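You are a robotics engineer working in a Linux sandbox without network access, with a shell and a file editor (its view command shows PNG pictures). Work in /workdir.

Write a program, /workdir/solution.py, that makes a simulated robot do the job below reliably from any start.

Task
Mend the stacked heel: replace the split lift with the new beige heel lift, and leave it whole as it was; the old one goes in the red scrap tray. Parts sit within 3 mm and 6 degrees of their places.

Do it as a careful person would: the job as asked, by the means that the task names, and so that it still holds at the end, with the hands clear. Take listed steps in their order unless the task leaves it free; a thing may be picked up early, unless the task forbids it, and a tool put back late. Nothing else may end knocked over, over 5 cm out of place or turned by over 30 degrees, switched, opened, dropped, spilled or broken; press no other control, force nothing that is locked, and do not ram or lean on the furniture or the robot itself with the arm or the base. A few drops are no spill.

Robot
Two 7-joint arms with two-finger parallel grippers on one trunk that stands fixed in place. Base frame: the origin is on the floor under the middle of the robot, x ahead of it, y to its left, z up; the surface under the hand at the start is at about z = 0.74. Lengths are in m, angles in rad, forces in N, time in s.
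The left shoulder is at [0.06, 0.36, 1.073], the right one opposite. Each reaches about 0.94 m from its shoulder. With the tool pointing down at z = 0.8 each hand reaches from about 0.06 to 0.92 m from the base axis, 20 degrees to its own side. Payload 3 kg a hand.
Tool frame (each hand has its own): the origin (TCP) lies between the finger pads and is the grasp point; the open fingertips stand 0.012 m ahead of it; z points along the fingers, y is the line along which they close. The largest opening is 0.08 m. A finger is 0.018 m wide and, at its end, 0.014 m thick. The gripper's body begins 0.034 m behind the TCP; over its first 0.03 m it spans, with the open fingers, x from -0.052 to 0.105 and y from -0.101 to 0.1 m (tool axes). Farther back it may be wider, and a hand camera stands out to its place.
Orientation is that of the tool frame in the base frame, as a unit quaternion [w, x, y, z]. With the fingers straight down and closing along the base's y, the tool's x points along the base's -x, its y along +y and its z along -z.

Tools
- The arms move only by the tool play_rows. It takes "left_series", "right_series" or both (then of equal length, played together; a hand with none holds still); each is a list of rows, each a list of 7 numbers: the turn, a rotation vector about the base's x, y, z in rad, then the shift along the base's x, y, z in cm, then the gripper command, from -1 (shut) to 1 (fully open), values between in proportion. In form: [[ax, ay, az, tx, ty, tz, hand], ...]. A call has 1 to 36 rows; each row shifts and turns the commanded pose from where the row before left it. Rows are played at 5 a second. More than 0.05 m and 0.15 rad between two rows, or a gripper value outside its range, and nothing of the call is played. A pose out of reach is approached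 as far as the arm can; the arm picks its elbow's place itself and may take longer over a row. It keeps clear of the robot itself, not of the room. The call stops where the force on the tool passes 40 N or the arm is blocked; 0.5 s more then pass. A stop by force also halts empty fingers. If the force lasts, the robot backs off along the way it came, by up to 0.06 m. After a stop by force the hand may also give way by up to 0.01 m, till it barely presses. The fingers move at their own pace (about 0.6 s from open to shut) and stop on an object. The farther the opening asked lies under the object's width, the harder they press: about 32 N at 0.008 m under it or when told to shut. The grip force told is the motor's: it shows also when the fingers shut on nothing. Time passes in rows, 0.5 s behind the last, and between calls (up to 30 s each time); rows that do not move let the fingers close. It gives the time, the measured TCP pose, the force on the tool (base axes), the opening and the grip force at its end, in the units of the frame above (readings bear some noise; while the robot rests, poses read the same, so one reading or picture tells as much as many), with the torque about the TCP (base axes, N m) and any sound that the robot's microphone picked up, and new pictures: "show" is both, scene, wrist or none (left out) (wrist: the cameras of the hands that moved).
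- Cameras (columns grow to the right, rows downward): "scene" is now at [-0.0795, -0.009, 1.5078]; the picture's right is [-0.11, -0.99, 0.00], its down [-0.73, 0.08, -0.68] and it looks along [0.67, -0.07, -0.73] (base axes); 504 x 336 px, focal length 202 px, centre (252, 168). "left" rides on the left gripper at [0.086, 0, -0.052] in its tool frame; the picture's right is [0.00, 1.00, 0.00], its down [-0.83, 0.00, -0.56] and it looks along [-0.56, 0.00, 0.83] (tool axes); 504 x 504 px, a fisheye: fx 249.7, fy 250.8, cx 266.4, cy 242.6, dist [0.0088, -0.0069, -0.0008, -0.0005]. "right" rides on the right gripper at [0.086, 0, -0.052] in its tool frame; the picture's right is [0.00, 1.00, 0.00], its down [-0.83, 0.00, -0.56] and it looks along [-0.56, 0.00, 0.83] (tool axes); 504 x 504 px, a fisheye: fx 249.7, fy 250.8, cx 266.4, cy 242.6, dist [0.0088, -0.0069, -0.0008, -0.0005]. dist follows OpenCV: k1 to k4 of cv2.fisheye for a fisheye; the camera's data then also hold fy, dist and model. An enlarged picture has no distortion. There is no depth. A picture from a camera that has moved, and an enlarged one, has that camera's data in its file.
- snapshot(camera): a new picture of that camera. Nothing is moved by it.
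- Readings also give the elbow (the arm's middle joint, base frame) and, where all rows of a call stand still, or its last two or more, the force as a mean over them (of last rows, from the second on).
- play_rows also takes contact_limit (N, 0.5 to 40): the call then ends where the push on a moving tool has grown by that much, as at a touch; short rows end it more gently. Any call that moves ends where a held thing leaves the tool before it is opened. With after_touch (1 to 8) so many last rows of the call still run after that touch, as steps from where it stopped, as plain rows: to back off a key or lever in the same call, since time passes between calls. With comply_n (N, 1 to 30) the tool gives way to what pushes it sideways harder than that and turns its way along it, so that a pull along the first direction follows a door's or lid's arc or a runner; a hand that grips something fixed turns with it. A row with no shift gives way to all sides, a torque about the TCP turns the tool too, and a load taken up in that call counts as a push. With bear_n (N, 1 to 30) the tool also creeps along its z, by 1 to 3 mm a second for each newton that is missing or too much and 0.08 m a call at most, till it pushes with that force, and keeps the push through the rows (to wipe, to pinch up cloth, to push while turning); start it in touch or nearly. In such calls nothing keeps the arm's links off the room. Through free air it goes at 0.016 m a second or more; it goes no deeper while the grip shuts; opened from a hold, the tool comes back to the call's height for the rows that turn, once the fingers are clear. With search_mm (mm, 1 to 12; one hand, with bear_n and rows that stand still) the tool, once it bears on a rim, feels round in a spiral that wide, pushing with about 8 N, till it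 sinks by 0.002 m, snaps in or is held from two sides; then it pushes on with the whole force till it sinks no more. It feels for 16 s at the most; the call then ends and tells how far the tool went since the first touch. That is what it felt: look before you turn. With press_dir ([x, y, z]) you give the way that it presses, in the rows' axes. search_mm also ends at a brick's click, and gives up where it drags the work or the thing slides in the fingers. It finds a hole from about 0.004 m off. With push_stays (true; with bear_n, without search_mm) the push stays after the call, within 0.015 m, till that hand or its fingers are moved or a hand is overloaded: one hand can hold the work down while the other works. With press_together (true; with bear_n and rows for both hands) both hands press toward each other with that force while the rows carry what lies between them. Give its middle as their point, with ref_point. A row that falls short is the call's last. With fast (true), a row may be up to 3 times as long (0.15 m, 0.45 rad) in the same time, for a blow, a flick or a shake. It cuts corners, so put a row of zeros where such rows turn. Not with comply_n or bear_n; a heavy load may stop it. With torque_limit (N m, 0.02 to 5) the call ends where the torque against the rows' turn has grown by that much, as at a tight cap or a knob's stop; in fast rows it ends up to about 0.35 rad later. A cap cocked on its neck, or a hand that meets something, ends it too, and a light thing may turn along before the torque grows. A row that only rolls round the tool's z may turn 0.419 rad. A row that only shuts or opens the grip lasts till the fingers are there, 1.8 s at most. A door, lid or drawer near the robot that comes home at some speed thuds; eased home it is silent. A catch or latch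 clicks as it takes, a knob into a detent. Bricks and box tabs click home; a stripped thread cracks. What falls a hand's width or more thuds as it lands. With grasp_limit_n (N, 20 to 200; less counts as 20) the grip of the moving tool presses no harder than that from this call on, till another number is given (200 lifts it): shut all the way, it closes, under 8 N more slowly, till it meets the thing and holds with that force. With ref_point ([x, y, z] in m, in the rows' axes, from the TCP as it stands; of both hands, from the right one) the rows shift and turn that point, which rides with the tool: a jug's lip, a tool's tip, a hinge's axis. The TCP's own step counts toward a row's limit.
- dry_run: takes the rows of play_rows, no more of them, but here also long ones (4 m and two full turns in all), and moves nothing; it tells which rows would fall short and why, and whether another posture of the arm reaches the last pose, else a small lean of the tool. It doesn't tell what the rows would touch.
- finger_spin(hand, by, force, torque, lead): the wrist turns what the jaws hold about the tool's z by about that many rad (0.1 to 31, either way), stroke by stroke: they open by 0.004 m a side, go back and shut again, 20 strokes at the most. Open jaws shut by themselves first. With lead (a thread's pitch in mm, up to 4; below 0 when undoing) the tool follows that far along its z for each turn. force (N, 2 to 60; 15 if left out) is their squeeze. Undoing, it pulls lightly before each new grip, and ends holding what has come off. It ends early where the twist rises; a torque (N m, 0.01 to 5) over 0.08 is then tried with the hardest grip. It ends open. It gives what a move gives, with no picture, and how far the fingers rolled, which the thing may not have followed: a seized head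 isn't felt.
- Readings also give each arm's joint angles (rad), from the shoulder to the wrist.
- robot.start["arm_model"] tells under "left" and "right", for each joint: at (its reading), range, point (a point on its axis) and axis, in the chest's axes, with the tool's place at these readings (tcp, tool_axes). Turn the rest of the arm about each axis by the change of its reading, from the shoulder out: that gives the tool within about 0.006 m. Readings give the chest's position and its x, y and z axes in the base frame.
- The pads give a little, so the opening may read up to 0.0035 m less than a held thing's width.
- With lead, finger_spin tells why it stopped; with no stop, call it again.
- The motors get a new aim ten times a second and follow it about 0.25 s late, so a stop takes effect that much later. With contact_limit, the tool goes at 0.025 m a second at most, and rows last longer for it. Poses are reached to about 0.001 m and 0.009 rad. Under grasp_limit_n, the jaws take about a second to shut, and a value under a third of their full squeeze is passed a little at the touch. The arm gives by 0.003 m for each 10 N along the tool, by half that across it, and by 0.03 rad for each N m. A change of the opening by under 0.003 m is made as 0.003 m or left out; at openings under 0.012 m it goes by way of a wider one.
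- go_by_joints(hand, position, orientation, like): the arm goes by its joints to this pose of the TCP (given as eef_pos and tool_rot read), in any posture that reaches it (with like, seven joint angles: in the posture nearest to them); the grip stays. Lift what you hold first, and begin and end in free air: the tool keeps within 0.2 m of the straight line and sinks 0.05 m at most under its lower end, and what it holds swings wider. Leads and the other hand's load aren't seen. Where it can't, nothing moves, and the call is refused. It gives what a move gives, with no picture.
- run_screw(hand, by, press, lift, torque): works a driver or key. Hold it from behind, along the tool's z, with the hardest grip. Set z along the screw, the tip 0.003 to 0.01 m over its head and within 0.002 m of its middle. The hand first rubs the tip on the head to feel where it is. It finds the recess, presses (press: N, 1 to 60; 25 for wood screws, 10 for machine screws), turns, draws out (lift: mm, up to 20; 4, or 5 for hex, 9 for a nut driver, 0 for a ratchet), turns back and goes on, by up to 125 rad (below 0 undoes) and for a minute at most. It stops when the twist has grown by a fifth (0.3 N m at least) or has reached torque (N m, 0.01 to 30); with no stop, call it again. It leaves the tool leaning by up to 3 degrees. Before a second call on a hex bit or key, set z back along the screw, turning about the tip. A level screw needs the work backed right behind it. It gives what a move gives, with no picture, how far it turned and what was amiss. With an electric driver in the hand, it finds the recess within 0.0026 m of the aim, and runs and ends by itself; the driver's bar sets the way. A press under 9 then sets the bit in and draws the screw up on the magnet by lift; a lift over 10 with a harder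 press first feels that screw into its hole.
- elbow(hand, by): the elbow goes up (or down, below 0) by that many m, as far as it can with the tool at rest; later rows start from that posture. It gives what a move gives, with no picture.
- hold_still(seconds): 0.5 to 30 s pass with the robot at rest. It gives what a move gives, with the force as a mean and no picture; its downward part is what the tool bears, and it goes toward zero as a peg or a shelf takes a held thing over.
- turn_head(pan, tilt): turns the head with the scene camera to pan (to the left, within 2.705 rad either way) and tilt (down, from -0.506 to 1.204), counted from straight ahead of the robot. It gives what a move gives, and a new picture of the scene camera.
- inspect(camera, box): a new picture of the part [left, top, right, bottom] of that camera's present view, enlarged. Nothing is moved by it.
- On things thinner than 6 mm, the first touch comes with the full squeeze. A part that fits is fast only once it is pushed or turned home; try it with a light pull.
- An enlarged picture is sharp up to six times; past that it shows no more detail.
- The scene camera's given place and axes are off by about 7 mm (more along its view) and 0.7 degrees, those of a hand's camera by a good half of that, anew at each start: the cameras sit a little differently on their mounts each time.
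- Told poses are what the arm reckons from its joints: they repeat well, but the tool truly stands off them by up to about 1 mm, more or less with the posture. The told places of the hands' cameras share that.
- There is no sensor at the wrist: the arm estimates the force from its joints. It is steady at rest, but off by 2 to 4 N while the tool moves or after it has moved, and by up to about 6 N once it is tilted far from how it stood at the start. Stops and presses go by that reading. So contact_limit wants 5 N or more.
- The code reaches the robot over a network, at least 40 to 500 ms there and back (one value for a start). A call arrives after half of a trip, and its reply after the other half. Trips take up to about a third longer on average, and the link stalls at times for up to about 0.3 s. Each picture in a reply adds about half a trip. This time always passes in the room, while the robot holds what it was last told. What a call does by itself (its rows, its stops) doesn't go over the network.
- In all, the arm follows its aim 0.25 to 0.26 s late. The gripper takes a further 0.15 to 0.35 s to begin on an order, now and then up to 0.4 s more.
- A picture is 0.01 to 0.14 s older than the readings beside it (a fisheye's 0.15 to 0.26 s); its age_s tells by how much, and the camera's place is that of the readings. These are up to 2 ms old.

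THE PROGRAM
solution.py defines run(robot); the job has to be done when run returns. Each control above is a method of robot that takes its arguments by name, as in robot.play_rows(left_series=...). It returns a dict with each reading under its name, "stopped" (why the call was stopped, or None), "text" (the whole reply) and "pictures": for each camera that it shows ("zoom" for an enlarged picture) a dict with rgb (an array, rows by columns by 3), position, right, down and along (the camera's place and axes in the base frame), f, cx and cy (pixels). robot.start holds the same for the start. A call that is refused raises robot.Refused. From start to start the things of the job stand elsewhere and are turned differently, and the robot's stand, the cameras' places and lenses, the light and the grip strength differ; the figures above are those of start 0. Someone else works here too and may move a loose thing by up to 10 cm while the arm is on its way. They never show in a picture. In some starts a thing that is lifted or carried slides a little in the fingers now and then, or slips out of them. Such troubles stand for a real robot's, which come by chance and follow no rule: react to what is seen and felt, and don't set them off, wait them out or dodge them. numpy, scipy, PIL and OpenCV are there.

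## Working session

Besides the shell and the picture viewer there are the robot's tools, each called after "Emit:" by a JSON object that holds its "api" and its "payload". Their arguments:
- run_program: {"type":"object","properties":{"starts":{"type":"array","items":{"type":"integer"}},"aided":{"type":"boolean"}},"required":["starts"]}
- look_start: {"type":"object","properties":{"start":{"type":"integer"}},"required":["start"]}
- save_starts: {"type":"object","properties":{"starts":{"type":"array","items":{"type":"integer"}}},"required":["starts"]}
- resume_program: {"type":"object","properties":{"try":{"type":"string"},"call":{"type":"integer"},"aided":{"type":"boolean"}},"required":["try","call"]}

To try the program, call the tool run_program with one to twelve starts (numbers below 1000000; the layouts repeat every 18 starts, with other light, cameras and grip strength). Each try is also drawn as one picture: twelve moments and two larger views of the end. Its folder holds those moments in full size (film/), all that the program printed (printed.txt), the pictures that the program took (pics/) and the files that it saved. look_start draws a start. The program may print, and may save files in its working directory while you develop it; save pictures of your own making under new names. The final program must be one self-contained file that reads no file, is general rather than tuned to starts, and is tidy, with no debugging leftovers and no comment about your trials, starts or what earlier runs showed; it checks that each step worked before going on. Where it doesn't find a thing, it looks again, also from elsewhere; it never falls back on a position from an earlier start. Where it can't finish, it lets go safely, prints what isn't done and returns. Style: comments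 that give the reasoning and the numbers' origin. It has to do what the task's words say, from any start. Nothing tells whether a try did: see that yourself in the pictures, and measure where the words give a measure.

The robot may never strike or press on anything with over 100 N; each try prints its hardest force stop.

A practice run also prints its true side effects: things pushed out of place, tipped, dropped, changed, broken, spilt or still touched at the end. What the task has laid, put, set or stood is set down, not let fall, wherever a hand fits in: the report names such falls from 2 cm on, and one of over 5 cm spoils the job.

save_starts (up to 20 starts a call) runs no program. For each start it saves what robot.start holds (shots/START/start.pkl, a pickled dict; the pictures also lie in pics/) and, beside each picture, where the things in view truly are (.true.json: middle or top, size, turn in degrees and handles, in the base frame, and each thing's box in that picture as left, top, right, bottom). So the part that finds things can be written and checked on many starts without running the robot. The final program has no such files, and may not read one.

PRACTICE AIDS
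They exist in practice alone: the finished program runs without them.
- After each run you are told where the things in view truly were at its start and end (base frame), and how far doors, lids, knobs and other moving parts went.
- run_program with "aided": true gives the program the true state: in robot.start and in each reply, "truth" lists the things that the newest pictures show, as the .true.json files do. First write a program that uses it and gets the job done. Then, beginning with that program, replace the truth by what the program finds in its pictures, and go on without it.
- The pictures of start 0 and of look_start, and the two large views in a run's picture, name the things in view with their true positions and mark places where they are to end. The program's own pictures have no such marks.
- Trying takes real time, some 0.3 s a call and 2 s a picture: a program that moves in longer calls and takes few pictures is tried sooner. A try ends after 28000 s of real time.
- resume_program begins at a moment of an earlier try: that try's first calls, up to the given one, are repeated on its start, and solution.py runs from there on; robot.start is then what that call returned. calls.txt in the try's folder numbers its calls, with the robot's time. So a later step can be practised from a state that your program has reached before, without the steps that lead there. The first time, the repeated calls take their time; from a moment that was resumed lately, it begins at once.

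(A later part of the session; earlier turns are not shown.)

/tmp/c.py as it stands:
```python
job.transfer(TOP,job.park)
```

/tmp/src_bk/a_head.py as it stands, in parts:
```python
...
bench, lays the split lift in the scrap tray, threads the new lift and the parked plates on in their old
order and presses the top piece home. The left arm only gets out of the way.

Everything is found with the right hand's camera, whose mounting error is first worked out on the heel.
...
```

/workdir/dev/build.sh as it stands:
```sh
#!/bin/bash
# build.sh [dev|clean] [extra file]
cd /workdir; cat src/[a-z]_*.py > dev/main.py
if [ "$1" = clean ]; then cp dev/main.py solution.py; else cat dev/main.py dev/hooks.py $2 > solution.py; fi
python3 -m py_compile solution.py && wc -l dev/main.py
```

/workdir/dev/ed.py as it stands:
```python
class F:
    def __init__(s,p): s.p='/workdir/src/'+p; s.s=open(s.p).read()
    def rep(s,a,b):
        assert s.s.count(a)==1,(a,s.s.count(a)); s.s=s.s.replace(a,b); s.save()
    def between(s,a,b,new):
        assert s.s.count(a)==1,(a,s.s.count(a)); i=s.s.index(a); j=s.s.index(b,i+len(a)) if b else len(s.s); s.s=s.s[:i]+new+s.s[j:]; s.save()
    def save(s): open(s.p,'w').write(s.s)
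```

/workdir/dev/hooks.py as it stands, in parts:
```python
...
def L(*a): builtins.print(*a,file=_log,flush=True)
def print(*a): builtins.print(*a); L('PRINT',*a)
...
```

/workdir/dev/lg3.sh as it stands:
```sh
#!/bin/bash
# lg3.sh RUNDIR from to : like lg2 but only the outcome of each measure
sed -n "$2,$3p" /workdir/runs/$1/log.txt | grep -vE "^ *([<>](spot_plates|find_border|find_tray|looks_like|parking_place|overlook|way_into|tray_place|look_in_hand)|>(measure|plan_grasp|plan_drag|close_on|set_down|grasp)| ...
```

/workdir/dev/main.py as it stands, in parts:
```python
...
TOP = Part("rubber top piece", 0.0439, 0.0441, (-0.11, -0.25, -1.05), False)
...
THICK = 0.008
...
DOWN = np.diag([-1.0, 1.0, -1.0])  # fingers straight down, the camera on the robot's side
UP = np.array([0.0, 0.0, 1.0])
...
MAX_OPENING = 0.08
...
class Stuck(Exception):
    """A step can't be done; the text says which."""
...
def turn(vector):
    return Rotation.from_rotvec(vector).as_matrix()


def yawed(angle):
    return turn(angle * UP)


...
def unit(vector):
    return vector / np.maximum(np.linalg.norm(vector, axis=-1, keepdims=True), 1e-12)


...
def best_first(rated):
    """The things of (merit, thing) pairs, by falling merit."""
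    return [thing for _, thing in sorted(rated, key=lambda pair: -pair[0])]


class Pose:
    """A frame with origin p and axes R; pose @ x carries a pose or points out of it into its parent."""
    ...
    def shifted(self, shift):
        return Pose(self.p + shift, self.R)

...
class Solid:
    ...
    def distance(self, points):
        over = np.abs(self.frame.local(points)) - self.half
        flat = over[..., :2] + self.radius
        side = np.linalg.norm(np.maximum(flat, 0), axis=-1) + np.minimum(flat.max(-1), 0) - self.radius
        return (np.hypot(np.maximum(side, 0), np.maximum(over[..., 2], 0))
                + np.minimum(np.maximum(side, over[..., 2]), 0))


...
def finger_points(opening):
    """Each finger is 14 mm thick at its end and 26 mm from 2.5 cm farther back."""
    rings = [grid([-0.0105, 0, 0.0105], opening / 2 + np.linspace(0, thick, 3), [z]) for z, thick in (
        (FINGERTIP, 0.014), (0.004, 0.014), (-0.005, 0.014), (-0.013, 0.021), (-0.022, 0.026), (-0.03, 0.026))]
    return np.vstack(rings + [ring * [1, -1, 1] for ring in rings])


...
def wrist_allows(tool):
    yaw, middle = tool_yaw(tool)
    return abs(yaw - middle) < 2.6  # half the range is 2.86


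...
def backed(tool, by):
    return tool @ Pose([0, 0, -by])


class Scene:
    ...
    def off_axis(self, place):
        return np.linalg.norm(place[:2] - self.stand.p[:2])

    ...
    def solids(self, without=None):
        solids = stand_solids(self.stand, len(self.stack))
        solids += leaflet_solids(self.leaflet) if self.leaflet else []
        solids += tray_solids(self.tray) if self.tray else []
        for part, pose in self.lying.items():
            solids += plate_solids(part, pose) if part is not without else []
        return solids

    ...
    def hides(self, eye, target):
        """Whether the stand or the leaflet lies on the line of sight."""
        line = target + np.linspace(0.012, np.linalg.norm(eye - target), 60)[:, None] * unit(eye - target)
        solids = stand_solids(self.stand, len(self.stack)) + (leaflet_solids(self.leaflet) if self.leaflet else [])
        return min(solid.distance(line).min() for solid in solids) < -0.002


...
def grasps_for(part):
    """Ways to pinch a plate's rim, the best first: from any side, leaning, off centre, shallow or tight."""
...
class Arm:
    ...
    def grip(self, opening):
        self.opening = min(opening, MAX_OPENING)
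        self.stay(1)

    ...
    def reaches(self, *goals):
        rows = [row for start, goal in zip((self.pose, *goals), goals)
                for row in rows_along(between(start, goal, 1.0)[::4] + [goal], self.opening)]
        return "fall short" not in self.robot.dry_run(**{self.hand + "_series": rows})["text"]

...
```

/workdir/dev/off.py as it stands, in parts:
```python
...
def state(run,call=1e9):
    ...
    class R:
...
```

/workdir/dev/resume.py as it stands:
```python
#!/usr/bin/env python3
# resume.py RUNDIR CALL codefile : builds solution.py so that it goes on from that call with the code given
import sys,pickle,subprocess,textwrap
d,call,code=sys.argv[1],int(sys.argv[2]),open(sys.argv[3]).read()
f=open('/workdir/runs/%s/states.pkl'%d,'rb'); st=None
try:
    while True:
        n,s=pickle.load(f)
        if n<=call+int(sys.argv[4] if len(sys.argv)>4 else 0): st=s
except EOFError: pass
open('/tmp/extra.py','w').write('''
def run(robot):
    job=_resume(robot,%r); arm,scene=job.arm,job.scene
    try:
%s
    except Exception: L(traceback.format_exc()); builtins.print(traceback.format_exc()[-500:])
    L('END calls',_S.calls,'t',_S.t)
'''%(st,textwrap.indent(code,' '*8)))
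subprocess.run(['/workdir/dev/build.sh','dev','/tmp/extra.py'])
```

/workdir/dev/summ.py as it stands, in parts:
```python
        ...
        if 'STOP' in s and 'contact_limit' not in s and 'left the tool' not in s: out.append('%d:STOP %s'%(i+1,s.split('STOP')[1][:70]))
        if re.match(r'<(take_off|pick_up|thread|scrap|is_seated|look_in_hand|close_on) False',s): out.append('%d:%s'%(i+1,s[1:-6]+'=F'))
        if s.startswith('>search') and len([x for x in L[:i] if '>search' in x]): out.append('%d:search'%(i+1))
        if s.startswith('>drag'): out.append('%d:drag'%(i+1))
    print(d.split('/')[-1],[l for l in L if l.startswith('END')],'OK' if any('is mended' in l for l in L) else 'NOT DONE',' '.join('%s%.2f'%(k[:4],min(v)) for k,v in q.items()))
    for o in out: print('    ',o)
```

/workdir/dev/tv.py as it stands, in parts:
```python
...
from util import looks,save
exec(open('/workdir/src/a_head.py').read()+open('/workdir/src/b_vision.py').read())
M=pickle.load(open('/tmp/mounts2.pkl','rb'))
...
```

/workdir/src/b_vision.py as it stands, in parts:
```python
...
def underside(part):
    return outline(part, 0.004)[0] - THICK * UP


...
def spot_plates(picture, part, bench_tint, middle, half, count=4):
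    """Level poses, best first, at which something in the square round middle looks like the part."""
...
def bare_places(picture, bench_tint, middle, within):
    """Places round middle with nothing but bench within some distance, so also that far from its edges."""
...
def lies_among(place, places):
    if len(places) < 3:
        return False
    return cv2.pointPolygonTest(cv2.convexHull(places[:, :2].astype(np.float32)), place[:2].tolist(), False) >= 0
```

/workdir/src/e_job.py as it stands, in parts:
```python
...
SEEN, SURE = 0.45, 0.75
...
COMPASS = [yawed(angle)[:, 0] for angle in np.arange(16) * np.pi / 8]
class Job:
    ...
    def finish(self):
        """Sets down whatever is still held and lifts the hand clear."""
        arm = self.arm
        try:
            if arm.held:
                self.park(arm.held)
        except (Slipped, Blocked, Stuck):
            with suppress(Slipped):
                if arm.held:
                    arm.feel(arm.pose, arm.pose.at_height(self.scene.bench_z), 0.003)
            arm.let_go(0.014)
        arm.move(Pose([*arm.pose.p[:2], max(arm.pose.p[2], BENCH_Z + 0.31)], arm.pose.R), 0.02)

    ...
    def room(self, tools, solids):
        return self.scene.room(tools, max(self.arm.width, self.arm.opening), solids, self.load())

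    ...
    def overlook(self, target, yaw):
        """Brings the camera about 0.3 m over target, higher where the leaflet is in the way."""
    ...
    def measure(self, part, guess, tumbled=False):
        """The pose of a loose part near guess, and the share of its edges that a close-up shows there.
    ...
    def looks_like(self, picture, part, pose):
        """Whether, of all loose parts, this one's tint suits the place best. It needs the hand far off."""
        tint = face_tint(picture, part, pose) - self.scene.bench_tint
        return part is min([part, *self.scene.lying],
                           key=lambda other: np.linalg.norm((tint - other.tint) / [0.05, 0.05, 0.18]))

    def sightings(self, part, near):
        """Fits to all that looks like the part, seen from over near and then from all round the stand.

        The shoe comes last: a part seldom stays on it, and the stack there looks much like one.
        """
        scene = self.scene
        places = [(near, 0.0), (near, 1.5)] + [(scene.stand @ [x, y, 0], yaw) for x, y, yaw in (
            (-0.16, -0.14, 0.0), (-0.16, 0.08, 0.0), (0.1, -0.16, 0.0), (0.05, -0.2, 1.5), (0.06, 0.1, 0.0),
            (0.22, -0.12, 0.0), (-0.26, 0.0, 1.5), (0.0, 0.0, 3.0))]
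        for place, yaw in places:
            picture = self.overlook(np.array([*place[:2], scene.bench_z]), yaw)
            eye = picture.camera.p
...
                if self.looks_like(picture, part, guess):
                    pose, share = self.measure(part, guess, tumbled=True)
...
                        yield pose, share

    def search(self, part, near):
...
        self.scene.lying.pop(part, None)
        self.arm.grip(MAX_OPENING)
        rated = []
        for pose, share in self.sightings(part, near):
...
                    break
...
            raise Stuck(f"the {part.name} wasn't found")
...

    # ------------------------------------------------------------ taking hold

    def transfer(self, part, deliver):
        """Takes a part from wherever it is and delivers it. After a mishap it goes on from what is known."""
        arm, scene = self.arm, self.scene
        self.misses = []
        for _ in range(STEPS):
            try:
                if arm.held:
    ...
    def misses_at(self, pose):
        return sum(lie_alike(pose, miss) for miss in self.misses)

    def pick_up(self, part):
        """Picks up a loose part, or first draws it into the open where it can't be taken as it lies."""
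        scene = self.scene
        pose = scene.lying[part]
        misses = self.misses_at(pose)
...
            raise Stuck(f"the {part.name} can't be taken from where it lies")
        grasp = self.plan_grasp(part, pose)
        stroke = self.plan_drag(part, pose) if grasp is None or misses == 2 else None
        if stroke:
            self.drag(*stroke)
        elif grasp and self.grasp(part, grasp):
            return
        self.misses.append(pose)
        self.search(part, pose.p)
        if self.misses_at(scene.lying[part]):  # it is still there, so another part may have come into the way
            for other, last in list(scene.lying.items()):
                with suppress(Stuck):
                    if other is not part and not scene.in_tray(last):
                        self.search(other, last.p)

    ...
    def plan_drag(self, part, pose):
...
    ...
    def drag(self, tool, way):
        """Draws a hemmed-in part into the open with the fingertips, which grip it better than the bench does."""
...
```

```bash
cd /workdir; cat > /tmp/e5.py <<'E'
import sys; sys.path.insert(0,'/workdir/dev')
from ed import F
f=F('e_job.py')
f.between('    def sightings(self, part, near):','    # ------------------------------------------------------------ taking hold','''    def sightings(self, part, near):
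        """Fits to all that looks like the part, seen from over near and then from all round the stand.

        The shoe comes last: a part seldom stays on it, and the stack there looks much like one.
        """
        scene = self.scene
        places = [(near, 0.0), (near, 1.5)] + [(scene.stand @ [x, y, 0], yaw) for x, y, yaw in (
            (-0.16, -0.14, 0.0), (-0.16, 0.08, 0.0), (0.1, -0.16, 0.0), (0.05, -0.2, 1.5), (0.06, 0.1, 0.0),
            (0.22, -0.12, 0.0), (-0.26, 0.0, 1.5), (0.0, 0.0, 3.0))]
        for place, yaw in places:
            picture = self.overlook(np.array([*place[:2], scene.bench_z]), yaw)
            eye = picture.camera.p
            middle = np.array([*eye[:2], scene.bench_z]) + yawed(yaw) @ [0.06, 0, 0]
            bench = bare_places(picture, scene.bench_tint, middle, 0.012)
            for guess in spot_plates(picture, part, scene.bench_tint, middle + THICK * UP, 0.24):
                if (lies_among(guess.p, bench) and not scene.hides(eye, guess.p)
                        and self.looks_like(picture, part, guess)):
                    yield self.measure(part, guess, tumbled=True)
        for x, yaw in ((0.0, 0.0), (0.08, 1.5), (0.14, 0.0)):
            picture = self.overlook(scene.stand @ [x, 0, 0], yaw)
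            for guess in spot_plates(picture, part, scene.bench_tint, scene.stand @ [0.06, 0, 0.13], 0.12):
                if self.looks_like(picture, part, guess):
                    pose, share = self.measure(part, guess, tumbled=True)
                    if share > SURE and (scene.off_axis(pose.p) > 0.015 or pose.tilt > 0.2):
                        yield pose, share

    def search(self, part, near):
        """Finds a loose part and notes where it lies: the first sure sighting, else the best of all."""
        self.scene.lying.pop(part, None)
        self.arm.grip(MAX_OPENING)
        rated = []
        for pose, share in self.sightings(part, near):
            # A steep fit has more freedom to be wrong, and so has a place where the hand came away empty.
            merit = share - 0.08 * (pose.tilt > 0.5)
            if merit > SEEN and pose.tilt < 1.7:
                rated.append((merit if merit > SURE else merit - 0.1 * self.misses_at(pose), pose))
                if merit > SURE:
                    break
        if not rated:
            raise Stuck(f"the {part.name} wasn't found")
        self.scene.lying[part] = best_first(rated)[0]

''')
f.rep('''        misses = self.misses_at(pose)
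        if misses > 4:
''','''        misses = self.misses_at(pose)
        if misses > 4 or len(self.misses) > 10:
''')
E
python3 /tmp/e5.py; dev/resume.py 034_start23 44 /tmp/c.py
```

```text
1577 dev/main.py
```

Emit:
{"api": "resume_program", "payload": {"try": "034_start23", "call": 44, "aided": true}}

```text
start 23: the program ran to its end; ended at 787 s after 274 calls; force stops 0; side effects: none; picture: runs/039_start23/film.png
truly, at the start (base frame, m): heel lift middle [0.467, -0.049, 0.744], turned 123.0 degrees; heel lift middle [0.57, 0.02, 0.852], turned 0.0 degrees; heel lift middle [0.57, 0.02, 0.86], turned 0.0 degrees; heel lift middle [0.57, 0.02, 0.868], turned 0.0 degrees; rubber top piece middle [0.57, 0.02, 0.876], turned 0.0 degrees; split lift middle [0.57, 0.02, 0.844], turned 0.0 degrees; red scrap tray top [0.79, -0.13, 0.744], turned 0.0 degrees; heel leaflet middle [0.515, 0.233, 0.873], turned 10.0 degrees
truly, at the end (base frame, m): heel lift middle [0.467, -0.049, 0.744], turned 123.0 degrees; heel lift middle [0.57, 0.02, 0.852], turned 0.0 degrees; heel lift middle [0.57, 0.02, 0.86], turned 0.0 degrees; heel lift middle [0.57, 0.02, 0.868], turned 0.0 degrees; rubber top piece middle [0.541, 0.03, 0.773], turned 8.0 degrees; split lift middle [0.57, 0.02, 0.844], turned 0.0 degrees; red scrap tray top [0.79, -0.13, 0.744], turned 0.0 degrees; heel leaflet middle [0.515, 0.233, 0.873], turned 10.0 degrees; scrap tray middle [0.79, -0.13, 0.755], turned 0.0 degrees
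    job.transfer(TOP,job.park)
    ~~~~~~~~~~~~^^^^^^^^^^^^^^
  File "solution.py", line 1657, in g
    try: r=f(*a,**k)
           ~^^^^^^^^
  File "solution.py", line 1167, in transfer
    self.pick_up(part)
    ~~~~~~~~~~~~^^^^^^
  File "solution.py", line 1657, in g
    try: r=f(*a,**k)
           ~^^^^^^^^
  File "solution.py", line 1250, in pick_up
    raise Stuck(f"the {part.name} can't be taken from where it lies")
<run_path>.Stuck: the rubber top piece can't be taken from where it lies
```

```bash
cd /workdir; R=$(ls runs | tail -1); echo $R; dev/lg3.sh $R 1 3000 | grep -v " .97[89] y\| .980 y\|measure.*, .[45][0-9]*)" | head -50
```

```text
039_start23
>transfer TOP 
 >recover TOP
 #3 6 T(.459 .019 .964 y1 t0) w.000 
 >search TOP [.458 .019 .934]
 <measure (P(.543 .053 .759 y180.0 t0.0), .635)
 <measure (P(.546 .029 .869 y-179.7 t0.0), .611)
 <measure (P(.613 -.011 .878 y-92.0 t77.0), .706)
 >pick_up TOP
 >search TOP [.543 .053 .759]
 <measure (P(.537 .033 .775 y-16.3 t66.6), .805)
 <measure (P(.528 .012 .867 y2.8 t73.8), .651)
 >pick_up TOP
 >search TOP [.537 .033 .775]
 <measure (P(.543 .052 .759 y179.9 t0.0), .600)
 <measure (P(.538 .033 .774 y-14.8 t66.2), .859)
 >search NEW [ .466 -.049 .747]
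 <measure (P(.466 -.049 .747 y123.1 t0.0), .844)
 >pick_up TOP
 >search TOP [.538 .033 .774]
 <measure (P(.541 .052 .747 y179.9 t0.0), .600)
 <measure (P(.538 .033 .774 y-14.7 t66.3), .842)
 >search NEW [ .466 -.049 .747]
 <measure (P(.466 -.049 .747 y123.1 t0.0), .922)
 >pick_up TOP
 >search TOP [.538 .033 .774]
 <measure (P(.541 .051 .747 y180.0 t0.0), .623)
 <measure (P(.538 .033 .774 y-14.7 t66.2), .868)
 >search NEW [ .466 -.049 .747]
 <measure (P(.466 -.049 .747 y123.1 t0.0), .922)
 >pick_up TOP
 >search TOP [.538 .033 .774]
 <measure (P(.541 .051 .747 y-180.0 t0.0), .600)
 <measure (P(.538 .033 .774 y-14.5 t66.1), .886)
 >search NEW [ .466 -.049 .747]
 <measure (P(.466 -.049 .747 y123.1 t0.0), .886)
 >pick_up TOP
 >search TOP [.538 .033 .774]
 <measure (P(.538 .033 .774 y-14.6 t66.2), .903)
 >search NEW [ .466 -.049 .747]
 <measure (P(.466 -.049 .747 y123.2 t0.0), .900)
 >pick_up TOP
Traceback (most recent call last):
 File "solution.py", line 1678, in run
 job.transfer(TOP,job.park)
 ~~~~~~~~~~~~^^^^^^^^^^^^^^
 File "solution.py", line 1657, in g
 try: r=f(*a,**k)
 ~^^^^^^^^
 File "solution.py", line 1167, in transfer
 self.pick_up(part)
```

```bash
cd /workdir; grep -E "plan_grasp|plan_drag|dry" runs/039_start23/log.txt | cut -c1-170 | sed -n 1,12p; python3 - <<'E'
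import sys; sys.path.insert(0,'/workdir/dev')
from off import *
import time
job=state('039_start23'); sc=job.scene; pose=sc.lying[TOP]; print(pose.p,np.round(pose.R,2)); print('leaflet',sc.leaflet.p,np.degrees(sc.leaflet.yaw), 'stand',sc.stand.p)
sol=sc.solids(TOP); res=[]
for g in grasps_for(TOP):
    t=pose@g.tool
    res.append((sc.room([t],g.opening,sol),wrist_allows(t),g,t))
res.sort(key=lambda r:-r[0])
for r in res[:4]: print('%.4f'%r[0],r[1],np.round(r[3].R[:,2],2),np.round(r[3].R[:,1],2))
E
```

```text
    >plan_grasp rubber top piece P(0.5434 0.0531 0.7597 y180.0 t0.0)
    >plan_drag rubber top piece P(0.5434 0.0531 0.7597 y180.0 t0.0)
    >plan_grasp rubber top piece P(0.5376 0.0332 0.7753 y-16.3 t66.6)
    >plan_drag rubber top piece P(0.5376 0.0332 0.7753 y-16.3 t66.6)
    >plan_grasp rubber top piece P(0.5383 0.0331 0.7746 y-14.8 t66.2)
    >plan_drag rubber top piece P(0.5383 0.0331 0.7746 y-14.8 t66.2)
    >plan_grasp rubber top piece P(0.5389 0.0332 0.7745 y-14.7 t66.3)
    >plan_drag rubber top piece P(0.5389 0.0332 0.7745 y-14.7 t66.3)
    >plan_grasp rubber top piece P(0.5383 0.0331 0.7746 y-14.7 t66.2)
    >plan_drag rubber top piece P(0.5383 0.0331 0.7746 y-14.7 t66.2)
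    >plan_grasp rubber top piece P(0.5384 0.0335 0.7744 y-14.5 t66.1)
    >plan_drag rubber top piece P(0.5384 0.0335 0.7744 y-14.5 t66.1)
[0.5385143  0.03342177 0.77447826] [[ 0.75  0.47 -0.47]
 [ 0.11  0.61  0.78]
 [ 0.66 -0.64  0.4 ]]
leaflet [0.53251281 0.13882139 0.7397    ] 10.14071760281285 stand [0.56917103 0.01997507 0.7397    ]
-0.0164 False [ 0.65 -0.3  -0.69] [0.75 0.11 0.66]
-0.0164 False [ 0.65 -0.3  -0.69] [0.75 0.11 0.66]
-0.0172 False [ 0.45 -0.22 -0.87] [0.87 0.34 0.36]
-0.0172 False [ 0.45 -0.22 -0.87] [0.87 0.34 0.36]
```

```bash
cd /workdir; cat > /tmp/e6.py <<'E'
import sys; sys.path.insert(0,'/workdir/dev')
from ed import F
f=F('e_job.py')
f.between('    def plan_drag(self, part, pose):','    def drag(self','''    def plan_drag(self, part, pose):
        """The tool's pose with the shut fingertips on the part, and a way from there into the open; or None.

        They stand as far in as the hand has room for, because a rubber part follows them only by halves.
        A part that stands on edge is touched on its upper rim and drawn over.
        """
        scene, solids, ways = self.scene, self.scene.solids(part), []
        for out in COMPASS:
            path = pose.p + np.linspace(0, 0.06, 12)[:, None] * out
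            gaps = np.min([solid.distance(path) for solid in solids], 0)
            # The part must stay on the bench, should come no nearer to what it touches, and tips most easily flatwise.
            if np.linalg.norm(scene.bare[:, :2] - path[-1, :2], axis=1).min() < 0.05:
                ways.append((gaps[-1] + 3 * (gaps.min() - gaps[0]) + 0.1 * abs(out @ pose.R[:, 2]), 0.06 * out))
        away, rim = unit((pose.p - scene.stand.p) * [1, 1, 0]), pose @ (underside(part) + 0.5 * THICK * UP)
        for way, ahead, lean in product(best_first(ways)[:4], (-0.2, 0.05, 0.32), (0.0, 0.2, 0.35, 0.5, 0.6, 0.7)):
            spot = pose @ (ahead * part.width * unit(way @ pose.R * [1, 1, 0]))
            if pose.tilt > 0.7:
                heights = rim @ (UP + 4 * (ahead + 0.2) * away)
                spot = rim[heights > heights.max() - 0.002].mean(0)
            for toward, yaw in product(COMPASS if lean else COMPASS[:1], np.arange(24) * np.pi / 12):
                if lean and toward @ away < 0.1:
                    continue
                axes = turn(lean * np.cross(UP, toward)) @ yawed(yaw) @ DOWN
                tips = finger_points(0.0) @ axes.T
                tool = Pose(spot - tips[tips[:, 2] < tips[:, 2].min() + 0.001].mean(0), axes)
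                end = tool.shifted(way + (scene.bench_z + THICK - spot[2]) * UP)
                if (wrist_allows(tool) and scene.room([tool], 0.0, solids) > 0
                        and scene.room([backed(tool, 0.03), tool.shifted(way / 2), end], 0.0, solids) > 0
                        and self.arm.reaches(backed(tool, 0.03), tool, end)):
                    return tool, way
        return None

''')
E
python3 /tmp/e6.py; dev/build.sh dev; python3 - <<'E'
import sys; sys.path.insert(0,'/workdir/dev')
from off import *
import time
job=state('039_start23'); sc=job.scene; pose=sc.lying[TOP]
t0=time.time(); r=job.plan_drag(TOP,pose); print(time.time()-t0, r and (r[0].p,np.round(r[0].R[:,2],2),r[1]))
E
```

```text
1578 dev/main.py
13.907942295074463 None
```

```bash
cd /workdir; python3 - <<'E'
import sys; sys.path.insert(0,'/workdir/dev')
from off import *
job=state('039_start23'); scene=job.scene; part=TOP; pose=scene.lying[TOP]; solids=scene.solids(part)
ways=[]
for out in COMPASS:
    path = pose.p + np.linspace(0, 0.06, 12)[:, None] * out
    gaps = np.min([solid.distance(path) for solid in solids], 0)
    d=np.linalg.norm(scene.bare[:, :2] - path[-1, :2], axis=1).min()
    if d<0.07: print(np.round(out[:2],1),'bare %.3f'%d,'%.3f'%(gaps[-1] + 3 * (gaps.min() - gaps[0]) + 0.1 * abs(out @ pose.R[:, 2])),end=' | ')
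print()
away, rim = unit((pose.p - scene.stand.p) * [1, 1, 0]), pose @ (underside(part) + 0.5 * THICK * UP)
for k in (0,1,2):
    h=rim@(UP+k*away); spot=rim[h>h.max()-0.002].mean(0); best=[]
    for lean,toward,yaw in product((0.5,0.7,0.9),COMPASS,np.arange(24)*np.pi/12):
        if toward@away<0.1: continue
        axes = turn(lean * np.cross(UP, toward)) @ yawed(yaw) @ DOWN
        tips = finger_points(0.0) @ axes.T
        tool = Pose(spot - tips[tips[:, 2] < tips[:, 2].min() + 0.001].mean(0), axes)
        if wrist_allows(tool): best.append((round(scene.room([tool],0.0,solids),4),lean,np.round(toward[:2],1).tolist(),round(np.degrees(yaw))))
    print(np.round(spot,3),sorted(best)[-3:])
E
```

```text
[0. 1.] bare 0.058 0.108 | [-0.4  0.9] bare 0.041 0.118 | [-0.7  0.7] bare 0.036 0.121 | [-0.9  0.4] bare 0.029 0.116 | [-1.  0.] bare 0.025 0.094 | [-0.9 -0.4] bare 0.029 0.056 | [-0.7 -0.7] bare 0.042 0.054 | [-0.4 -0.9] bare 0.061 0.077 | [-0. -1.] bare 0.069 0.094 | 
[0.546 0.02  0.8  ] [(np.float64(-0.0104), 0.9, [-0.7, -0.7], 315), (np.float64(-0.0099), 0.7, [-1.0, 0.0], 0), (np.float64(-0.0099), 0.7, [-1.0, 0.0], 180)]
[0.536 0.018 0.792] [(np.float64(-0.0024), 0.9, [-0.7, -0.7], 210), (np.float64(-0.0021), 0.9, [-1.0, 0.0], 0), (np.float64(-0.0021), 0.9, [-1.0, 0.0], 180)]
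[0.524 0.018 0.777] [(np.float64(0.0074), 0.9, [-1.0, 0.0], 210), (np.float64(0.0076), 0.9, [-1.0, 0.0], 180), (np.float64(0.0077), 0.9, [-1.0, 0.0], 195)]
```

```bash
cd /workdir; cat > /tmp/e7.py <<'E'
import sys; sys.path.insert(0,'/workdir/dev')
from ed import F
f=F('a_head.py')
f.rep('''order and presses the top piece home. The left arm only gets out of the way.
''','''order and presses the top piece home. A part that slips or is moved is looked for and picked up again.
The left arm keeps out of the way, unless the top piece has fallen on its tread and must be turned over.
''')
f=F('e_job.py')
f.rep('''        except (Slipped, Blocked, Stuck):
            with suppress(Slipped):
''','''        except (Slipped, Blocked, Stuck, arm.robot.Refused):
            with suppress(Slipped, Blocked):
''')
E
python3 /tmp/e7.py; dev/build.sh dev; python3 - <<'E'
s=open('/workdir/dev/summ.py').read()
s=s.replace("""        if s.startswith('>search') and len([x for x in L[:i] if '>search' in x]): out.append('%d:search'%(i+1))
""","""        if s.startswith('>search') and len([x for x in L[:i] if '>search' in x]): out.append('%d:search'%(i+1))
        if s.startswith('<grasp False'): out.append('%d:grasp=F'%(i+1))
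""").replace("(take_off|pick_up|thread|scrap|is_seated|look_in_hand|close_on)","(take_off|scrap|is_seated|look_in_hand|close_on)").replace("""    for o in out: print('    ',o)""","""    o=' | '.join(out).replace(' out of the fingers.','').replace('The ','').replace('  stopped in row 2 (right hand): it sank and bears again, or is held fr',' sank')
    if o: print('    ',o[:600])""")
open('/workdir/dev/summ.py','w').write(s)
E
```

```text
1579 dev/main.py
```

Emit:
{"api": "run_program", "payload": {"starts": [30,31,32,33,34,35,36,37,38,39,40,41], "aided": true}}

```text
start 30: the program ran to its end; ended at 405 s after 209 calls; force stops 0; side effects: none; picture: runs/040_start30/film.png
truly, at the start (base frame, m): heel lift middle [0.436, -0.006, 0.744], turned 41.0 degrees; heel lift middle [0.57, 0.02, 0.852], turned 0.0 degrees; heel lift middle [0.57, 0.02, 0.86], turned 0.0 degrees; heel lift middle [0.57, 0.02, 0.868], turned 0.0 degrees; rubber top piece middle [0.57, 0.02, 0.876], turned 0.0 degrees; split lift middle [0.57, 0.02, 0.844], turned 0.0 degrees; red scrap tray top [0.79, -0.13, 0.744], turned 0.0 degrees; heel leaflet middle [0.492, 0.279, 0.873], turned 8.0 degrees; scrap tray middle [0.79, -0.13, 0.755], turned 0.0 degrees
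truly, at the end (base frame, m): heel lift middle [0.57, 0.02, 0.844], turned 0.0 degrees; heel lift middle [0.57, 0.021, 0.852], turned 0.0 degrees; heel lift middle [0.57, 0.021, 0.86], turned 0.0 degrees; heel lift middle [0.57, 0.02, 0.868], turned 0.0 degrees; rubber top piece middle [0.57, 0.02, 0.876], turned 0.0 degrees; split lift middle [0.793, -0.126, 0.748], turned 77.0 degrees; red scrap tray top [0.79, -0.13, 0.744], turned 0.0 degrees; heel leaflet middle [0.492, 0.279, 0.873], turned 8.0 degrees; scrap tray middle [0.79, -0.13, 0.755], turned 0.0 degrees
The heel is mended and the split lift lies in the scrap tray.

start 31: the program ran to its end; ended at 485 s after 259 calls; force stops 0; side effects: none; picture: runs/040_start31/film.png
truly, at the start (base frame, m): heel lift middle [0.469, -0.103, 0.744], turned -24.0 degrees; heel lift middle [0.62, 0.02, 0.852], turned 0.0 degrees; heel lift middle [0.62, 0.02, 0.86], turned 0.0 degrees; heel lift middle [0.62, 0.02, 0.868], turned 0.0 degrees; rubber top piece middle [0.62, 0.02, 0.876], turned 0.0 degrees; split lift middle [0.62, 0.02, 0.844], turned 0.0 degrees; red scrap tray top [0.84, -0.13, 0.744], turned 0.0 degrees; heel leaflet middle [0.578, 0.265, 0.873], turned -16.0 degrees; scrap tray middle [0.84, -0.13, 0.755], turned 0.0 degrees
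truly, at the end (base frame, m): heel lift middle [0.621, 0.021, 0.844], turned 0.0 degrees; heel lift middle [0.62, 0.02, 0.852], turned 0.0 degrees; heel lift middle [0.62, 0.02, 0.86], turned 0.0 degrees; heel lift middle [0.621, 0.021, 0.868], turned 0.0 degrees; rubber top piece middle [0.62, 0.02, 0.876], turned 1.0 degrees; split lift middle [0.843, -0.127, 0.748], turned 79.0 degrees; red scrap tray top [0.84, -0.13, 0.744], turned 0.0 degrees; heel leaflet middle [0.578, 0.265, 0.873], turned -16.0 degrees; scrap tray middle [0.84, -0.13, 0.755], turned 0.0 degrees
The red lift slipped out of the fingers.
The split lift slipped out of the fingers.
The red lift slipped out of the fingers.
The heel is mended and the split lift lies in the scrap tray.

start 32: the program ran to its end; ended at 459 s after 211 calls; force stops 0; side effects: none; picture: runs/040_start32/film.png
truly, at the start (base frame, m): heel lift middle [0.373, 0.123, 0.744], turned 61.0 degrees; heel lift middle [0.57, 0.12, 0.852], turned 0.0 degrees; heel lift middle [0.57, 0.12, 0.86], turned 0.0 degrees; heel lift middle [0.57, 0.12, 0.868], turned 0.0 degrees; rubber top piece middle [0.57, 0.12, 0.876], turned 0.0 degrees; split lift middle [0.57, 0.12, 0.844], turned 0.0 degrees; red scrap tray top [0.79, -0.03, 0.744], turned 0.0 degrees; heel leaflet middle [0.653, 0.372, 0.873], turned -17.0 degrees; scrap tray middle [0.79, -0.03, 0.755], turned 0.0 degrees
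truly, at the end (base frame, m): heel lift middle [0.571, 0.121, 0.844], turned 0.0 degrees; heel lift middle [0.571, 0.12, 0.852], turned 0.0 degrees; heel lift middle [0.571, 0.121, 0.86], turned 0.0 degrees; heel lift middle [0.571, 0.121, 0.868], turned 0.0 degrees; rubber top piece middle [0.57, 0.12, 0.876], turned 0.0 degrees; split lift middle [0.793, -0.027, 0.748], turned 78.0 degrees; red scrap tray top [0.79, -0.03, 0.744], turned 0.0 degrees; heel leaflet middle [0.653, 0.372, 0.873], turned -17.0 degrees; scrap tray middle [0.79, -0.03, 0.755], turned 0.0 degrees
The heel is mended and the split lift lies in the scrap tray.

start 33: the program ran to its end; ended at 440 s after 227 calls; force stops 0; side effects: none; picture: runs/040_start33/film.png
truly, at the start (base frame, m): heel lift middle [0.63, -0.032, 0.744], turned -137.0 degrees; heel lift middle [0.62, 0.07, 0.852], turned 0.0 degrees; heel lift middle [0.62, 0.07, 0.86], turned 0.0 degrees; heel lift middle [0.62, 0.07, 0.868], turned 0.0 degrees; rubber top piece middle [0.62, 0.07, 0.876], turned 0.0 degrees; split lift middle [0.62, 0.07, 0.844], turned 0.0 degrees; red scrap tray top [0.84, -0.08, 0.744], turned 0.0 degrees; heel leaflet middle [0.685, 0.359, 0.873], turned 8.0 degrees
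truly, at the end (base frame, m): heel lift middle [0.621, 0.071, 0.844], turned 0.0 degrees; heel lift middle [0.621, 0.071, 0.852], turned 0.0 degrees; heel lift middle [0.62, 0.07, 0.86], turned 0.0 degrees; heel lift middle [0.621, 0.071, 0.868], turned 0.0 degrees; rubber top piece middle [0.62, 0.07, 0.876], turned 0.0 degrees; split lift middle [0.839, -0.08, 0.748], turned 77.0 degrees; red scrap tray top [0.837, -0.079, 0.744], turned 0.0 degrees; heel leaflet middle [0.685, 0.359, 0.873], turned 8.0 degrees; scrap tray middle [0.837, -0.079, 0.755], turned 0.0 degrees
The heel is mended and the split lift lies in the scrap tray.

start 34: the program ran to its end; ended at 453 s after 233 calls; force stops 0; side effects: none; picture: runs/040_start34/film.png
truly, at the start (base frame, m): heel lift middle [0.426, 0.005, 0.744], turned -154.0 degrees; heel lift middle [0.57, 0.02, 0.852], turned 0.0 degrees; heel lift middle [0.57, 0.02, 0.86], turned 0.0 degrees; heel lift middle [0.57, 0.02, 0.868], turned 0.0 degrees; rubber top piece middle [0.57, 0.02, 0.876], turned 0.0 degrees; split lift middle [0.57, 0.02, 0.844], turned 0.0 degrees; red scrap tray top [0.79, -0.13, 0.744], turned 0.0 degrees; heel leaflet middle [0.694, 0.268, 0.873], turned -11.0 degrees
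truly, at the end (base frame, m): heel lift middle [0.569, 0.021, 0.844], turned 0.0 degrees; heel lift middle [0.571, 0.02, 0.852], turned 0.0 degrees; heel lift middle [0.571, 0.021, 0.86], turned 0.0 degrees; heel lift middle [0.57, 0.02, 0.868], turned 0.0 degrees; rubber top piece middle [0.57, 0.02, 0.876], turned -1.0 degrees; split lift middle [0.79, -0.129, 0.748], turned 78.0 degrees; red scrap tray top [0.79, -0.13, 0.744], turned 0.0 degrees; heel leaflet middle [0.694, 0.268, 0.873], turned -11.0 degrees; scrap tray middle [0.79, -0.13, 0.755], turned 0.0 degrees
The brown lift isn't where it was.
The heel is mended and the split lift lies in the scrap tray.

start 35: the program ran to its end; ended at 455 s after 268 calls; force stops 0; side effects: none; picture: runs/040_start35/film.png
truly, at the start (base frame, m): heel lift middle [0.474, 0.087, 0.744], turned 168.0 degrees; heel lift middle [0.57, 0.02, 0.852], turned 0.0 degrees; heel lift middle [0.57, 0.02, 0.86], turned 0.0 degrees; heel lift middle [0.57, 0.02, 0.868], turned 0.0 degrees; rubber top piece middle [0.57, 0.02, 0.876], turned 0.0 degrees; split lift middle [0.57, 0.02, 0.844], turned 0.0 degrees; red scrap tray top [0.79, -0.13, 0.744], turned 0.0 degrees; heel leaflet middle [0.639, 0.298, 0.873], turned 4.0 degrees; scrap tray middle [0.79, -0.13, 0.755], turned 0.0 degrees
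truly, at the end (base frame, m): heel lift middle [0.474, 0.087, 0.744], turned 168.0 degrees; heel lift middle [0.381, -0.002, 0.744], turned 0.0 degrees; heel lift middle [0.516, -0.143, 0.744], turned 0.0 degrees; heel lift middle [0.38, 0.085, 0.744], turned 0.0 degrees; rubber top piece middle [0.424, -0.096, 0.744], turned 0.0 degrees; split lift middle [0.765, -0.127, 0.748], turned 78.0 degrees; red scrap tray top [0.79, -0.13, 0.744], turned 0.0 degrees; heel leaflet middle [0.639, 0.298, 0.873], turned 4.0 degrees
The rubber top piece slipped out of the fingers.
The split lift slipped out of the fingers.
The split lift slipped out of the fingers.
Stopped: the split lift can't be taken from where it lies. Not done: the split lift isn't in the tray; the heel isn't rebuilt with the new lift; the top piece isn't pressed home.

start 36: the program ran to its end; ended at 528 s after 233 calls; force stops 0; side effects: none; picture: runs/040_start36/film.png
truly, at the start (base frame, m): heel lift middle [0.542, 0.104, 0.744], turned 50.0 degrees; heel lift middle [0.57, 0.02, 0.852], turned 0.0 degrees; heel lift middle [0.57, 0.02, 0.86], turned 0.0 degrees; heel lift middle [0.57, 0.02, 0.868], turned 0.0 degrees; rubber top piece middle [0.57, 0.02, 0.876], turned 0.0 degrees; split lift middle [0.57, 0.02, 0.844], turned 0.0 degrees; red scrap tray top [0.79, -0.13, 0.744], turned 0.0 degrees; heel leaflet middle [0.574, 0.298, 0.873], turned 11.0 degrees; scrap tray middle [0.79, -0.13, 0.755], turned 0.0 degrees
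truly, at the end (base frame, m): heel lift middle [0.57, 0.02, 0.844], turned 0.0 degrees; heel lift middle [0.57, 0.02, 0.852], turned 0.0 degrees; heel lift middle [0.57, 0.021, 0.86], turned 0.0 degrees; heel lift middle [0.571, 0.02, 0.868], turned 0.0 degrees; rubber top piece middle [0.57, 0.02, 0.876], turned 0.0 degrees; split lift middle [0.793, -0.126, 0.748], turned 78.0 degrees; red scrap tray top [0.79, -0.13, 0.744], turned 0.0 degrees; heel leaflet middle [0.574, 0.298, 0.873], turned 11.0 degrees; scrap tray middle [0.79, -0.13, 0.755], turned 0.0 degrees
The heel is mended and the split lift lies in the scrap tray.

start 37: the program ran to its end; ended at 410 s after 223 calls; force stops 0; side effects: none; picture: runs/040_start37/film.png
truly, at the start (base frame, m): heel lift middle [0.474, -0.152, 0.744], turned 30.0 degrees; heel lift middle [0.57, -0.08, 0.852], turned 0.0 degrees; heel lift middle [0.57, -0.08, 0.86], turned 0.0 degrees; heel lift middle [0.57, -0.08, 0.868], turned 0.0 degrees; rubber top piece middle [0.57, -0.08, 0.876], turned 0.0 degrees; split lift middle [0.57, -0.08, 0.844], turned 0.0 degrees; red scrap tray top [0.79, -0.23, 0.744], turned 0.0 degrees; heel leaflet middle [0.586, 0.127, 0.873], turned -10.0 degrees
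truly, at the end (base frame, m): heel lift middle [0.571, -0.08, 0.844], turned 0.0 degrees; heel lift middle [0.57, -0.079, 0.852], turned 0.0 degrees; heel lift middle [0.57, -0.08, 0.86], turned 0.0 degrees; heel lift middle [0.57, -0.079, 0.868], turned 0.0 degrees; rubber top piece middle [0.57, -0.08, 0.876], turned -1.0 degrees; split lift middle [0.789, -0.229, 0.748], turned 78.0 degrees; red scrap tray top [0.79, -0.23, 0.744], turned 0.0 degrees; heel leaflet middle [0.586, 0.127, 0.873], turned -10.0 degrees; scrap tray middle [0.79, -0.23, 0.755], turned 0.0 degrees
The brown lift slipped out of the fingers.
The heel is mended and the split lift lies in the scrap tray.

start 38: the program ran to its end; ended at 493 s after 229 calls; force stops 0; side effects: none; picture: runs/040_start38/film.png
truly, at the start (base frame, m): heel lift middle [0.643, -0.066, 0.744], turned -154.0 degrees; heel lift middle [0.62, 0.02, 0.852], turned 0.0 degrees; heel lift middle [0.62, 0.02, 0.86], turned 0.0 degrees; heel lift middle [0.62, 0.02, 0.868], turned 0.0 degrees; rubber top piece middle [0.62, 0.02, 0.876], turned 0.0 degrees; split lift middle [0.62, 0.02, 0.844], turned 0.0 degrees; red scrap tray top [0.84, -0.13, 0.744], turned 0.0 degrees; heel leaflet middle [0.595, 0.251, 0.873], turned -16.0 degrees; scrap tray middle [0.84, -0.13, 0.755], turned 0.0 degrees
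truly, at the end (base frame, m): heel lift middle [0.62, 0.02, 0.844], turned 0.0 degrees; heel lift middle [0.621, 0.02, 0.852], turned 0.0 degrees; heel lift middle [0.621, 0.02, 0.86], turned -1.0 degrees; heel lift middle [0.62, 0.02, 0.868], turned 0.0 degrees; rubber top piece middle [0.62, 0.02, 0.876], turned 0.0 degrees; split lift middle [0.841, -0.126, 0.748], turned 76.0 degrees; red scrap tray top [0.834, -0.128, 0.744], turned 0.0 degrees; heel leaflet middle [0.595, 0.251, 0.873], turned -16.0 degrees; scrap tray middle [0.834, -0.128, 0.755], turned 0.0 degrees
The heel is mended and the split lift lies in the scrap tray.

start 39: the program ran to its end; ended at 420 s after 226 calls; force stops 0; side effects: none; picture: runs/040_start39/film.png
truly, at the start (base frame, m): heel lift middle [0.478, -0.02, 0.744], turned -113.0 degrees; heel lift middle [0.57, 0.02, 0.852], turned 0.0 degrees; heel lift middle [0.57, 0.02, 0.86], turned 0.0 degrees; heel lift middle [0.57, 0.02, 0.868], turned 0.0 degrees; rubber top piece middle [0.57, 0.02, 0.876], turned 0.0 degrees; split lift middle [0.57, 0.02, 0.844], turned 0.0 degrees; red scrap tray top [0.79, -0.13, 0.744], turned 0.0 degrees; heel leaflet middle [0.595, 0.212, 0.873], turned 3.0 degrees; scrap tray middle [0.79, -0.13, 0.755], turned 0.0 degrees
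truly, at the end (base frame, m): heel lift middle [0.57, 0.02, 0.844], turned 0.0 degrees; heel lift middle [0.57, 0.02, 0.852], turned 0.0 degrees; heel lift middle [0.57, 0.021, 0.86], turned 0.0 degrees; heel lift middle [0.57, 0.02, 0.868], turned 0.0 degrees; rubber top piece middle [0.57, 0.02, 0.876], turned 1.0 degrees; split lift middle [0.79, -0.128, 0.748], turned 78.0 degrees; red scrap tray top [0.79, -0.13, 0.744], turned 0.0 degrees; heel leaflet middle [0.595, 0.212, 0.873], turned 3.0 degrees; scrap tray middle [0.79, -0.13, 0.755], turned 0.0 degrees
The heel is mended and the split lift lies in the scrap tray.

start 40: the program ran to its end; ended at 478 s after 229 calls; force stops 0; side effects: none; picture: runs/040_start40/film.png
truly, at the start (base frame, m): heel lift middle [0.505, 0.011, 0.744], turned -20.0 degrees; heel lift middle [0.62, 0.07, 0.852], turned 0.0 degrees; heel lift middle [0.62, 0.07, 0.86], turned 0.0 degrees; heel lift middle [0.62, 0.07, 0.868], turned 0.0 degrees; rubber top piece middle [0.62, 0.07, 0.876], turned 0.0 degrees; split lift middle [0.62, 0.07, 0.844], turned 0.0 degrees; red scrap tray top [0.84, -0.08, 0.744], turned 0.0 degrees; heel leaflet middle [0.706, 0.334, 0.873], turned -12.0 degrees
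truly, at the end (base frame, m): heel lift middle [0.62, 0.071, 0.844], turned 0.0 degrees; heel lift middle [0.62, 0.07, 0.852], turned 0.0 degrees; heel lift middle [0.62, 0.07, 0.86], turned 0.0 degrees; heel lift middle [0.621, 0.069, 0.868], turned 0.0 degrees; rubber top piece middle [0.62, 0.07, 0.876], turned 0.0 degrees; split lift middle [0.841, -0.077, 0.748], turned 78.0 degrees; red scrap tray top [0.84, -0.08, 0.744], turned 0.0 degrees; heel leaflet middle [0.706, 0.334, 0.873], turned -12.0 degrees; scrap tray middle [0.84, -0.08, 0.755], turned 0.0 degrees
The brown lift slipped out of the fingers.
The heel is mended and the split lift lies in the scrap tray.

start 41: the program ran to its end; ended at 425 s after 222 calls; force stops 0; side effects: none; picture: runs/040_start41/film.png
truly, at the start (base frame, m): heel lift middle [0.467, -0.049, 0.744], turned 123.0 degrees; heel lift middle [0.57, 0.02, 0.852], turned 0.0 degrees; heel lift middle [0.57, 0.02, 0.86], turned 0.0 degrees; heel lift middle [0.57, 0.02, 0.868], turned 0.0 degrees; rubber top piece middle [0.57, 0.02, 0.876], turned 0.0 degrees; split lift middle [0.57, 0.02, 0.844], turned 0.0 degrees; red scrap tray top [0.79, -0.13, 0.744], turned 0.0 degrees; heel leaflet middle [0.515, 0.233, 0.873], turned 10.0 degrees
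truly, at the end (base frame, m): heel lift middle [0.57, 0.02, 0.844], turned 0.0 degrees; heel lift middle [0.57, 0.02, 0.852], turned 0.0 degrees; heel lift middle [0.571, 0.02, 0.86], turned 0.0 degrees; heel lift middle [0.57, 0.02, 0.868], turned 0.0 degrees; rubber top piece middle [0.57, 0.02, 0.876], turned 0.0 degrees; split lift middle [0.792, -0.127, 0.748], turned 78.0 degrees; red scrap tray top [0.79, -0.13, 0.744], turned 0.0 degrees; heel leaflet middle [0.515, 0.233, 0.873], turned 10.0 degrees; scrap tray middle [0.79, -0.13, 0.755], turned 0.0 degrees
The heel is mended and the split lift lies in the scrap tray.
```

```bash
cd /workdir; dev/summ.py 040
```

```text
040_start30 ['END calls 209 t 405.3'] OK UNCA0.64 FLAT0.84 ON_P0.65 IN_H0.70 SEAT0.78
     357:SPIRAL | 357:STOP sank
040_start31 ['END calls 259 t 484.4'] OK UNCA0.65 FLAT0.83 ON_P0.64 IN_H0.58 SEAT0.79 SLID0.74
     102:red lift slipped | 105:search | 214:split lift slipped | 217:search | 341:SPIRAL | 341:STOP sank | 374:SPIRAL | 374:STOP sank | 403:red lift slipped | 406:search
040_start32 ['END calls 211 t 458.7'] OK UNCA0.50 FLAT0.78 ON_P0.60 IN_H0.71 SEAT0.69
     263:SPIRAL | 263:STOP sank
040_start33 ['END calls 227 t 440.0'] OK UNCA0.65 FLAT0.78 ON_P0.69 IN_H0.64 SEAT0.79
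040_start34 ['END calls 233 t 453.2'] OK UNCA0.67 FLAT0.31 ON_P0.71 IN_H0.65 SEAT0.79 PROP0.31
     252:brown lift isn't where it was. | 253:grasp=F | 254:search
040_start35 ['END calls 268 t 454.6'] NOT DONE UNCA0.50 FLAT0.66 ON_P0.63 PROP0.70
     78:rubber top piece slipped | 81:search | 225:split lift slipped | 228:search | 290:split lift slipped | 293:search | 307:search | 318:search | 332:search | 343:search | 354:search | 365:search | 379:search | 390:search | 419:search | 430:search | 441:search | 452:search | 466:search | 477:search | 493:search | 504:search | 515:search | 526:search | 540:search | 551:search | 567:search | 578:search | 589:search | 600:search | 614:search | 625:search | 641:search | 652:search | 663:search | 674:search | 686:Stopped: the split lift can't be taken from where it lies. Not done: the split lift 
040_start36 ['END calls 233 t 527.5'] OK UNCA0.65 FLAT0.83 ON_P0.69 IN_H0.73 SEAT0.78
     211:drag | 218:search
040_start37 ['END calls 223 t 409.6'] OK UNCA0.53 FLAT0.82 ON_P0.63 IN_H0.38 SLID0.75 SEAT0.72
     258:brown lift slipped | 261:search | 327:SPIRAL | 327:STOP sank
040_start38 ['END calls 229 t 492.9'] OK UNCA0.59 FLAT0.74 PROP0.75 ON_P0.64 IN_H0.71 SEAT0.83
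040_start39 ['END calls 226 t 419.6'] OK UNCA0.58 FLAT0.79 ON_P0.66 IN_H0.65 SEAT0.82
040_start40 ['END calls 229 t 478.1'] OK UNCA0.54 FLAT0.82 ON_P0.61 IN_H0.61 SEAT0.66
     150:brown lift slipped | 153:search | 365:SPIRAL | 365:STOP sank | 398:SPIRAL | 398:STOP sank
040_start41 ['END calls 222 t 425.1'] OK UNCA0.58 FLAT0.80 ON_P0.64 IN_H0.67 SEAT0.74
```

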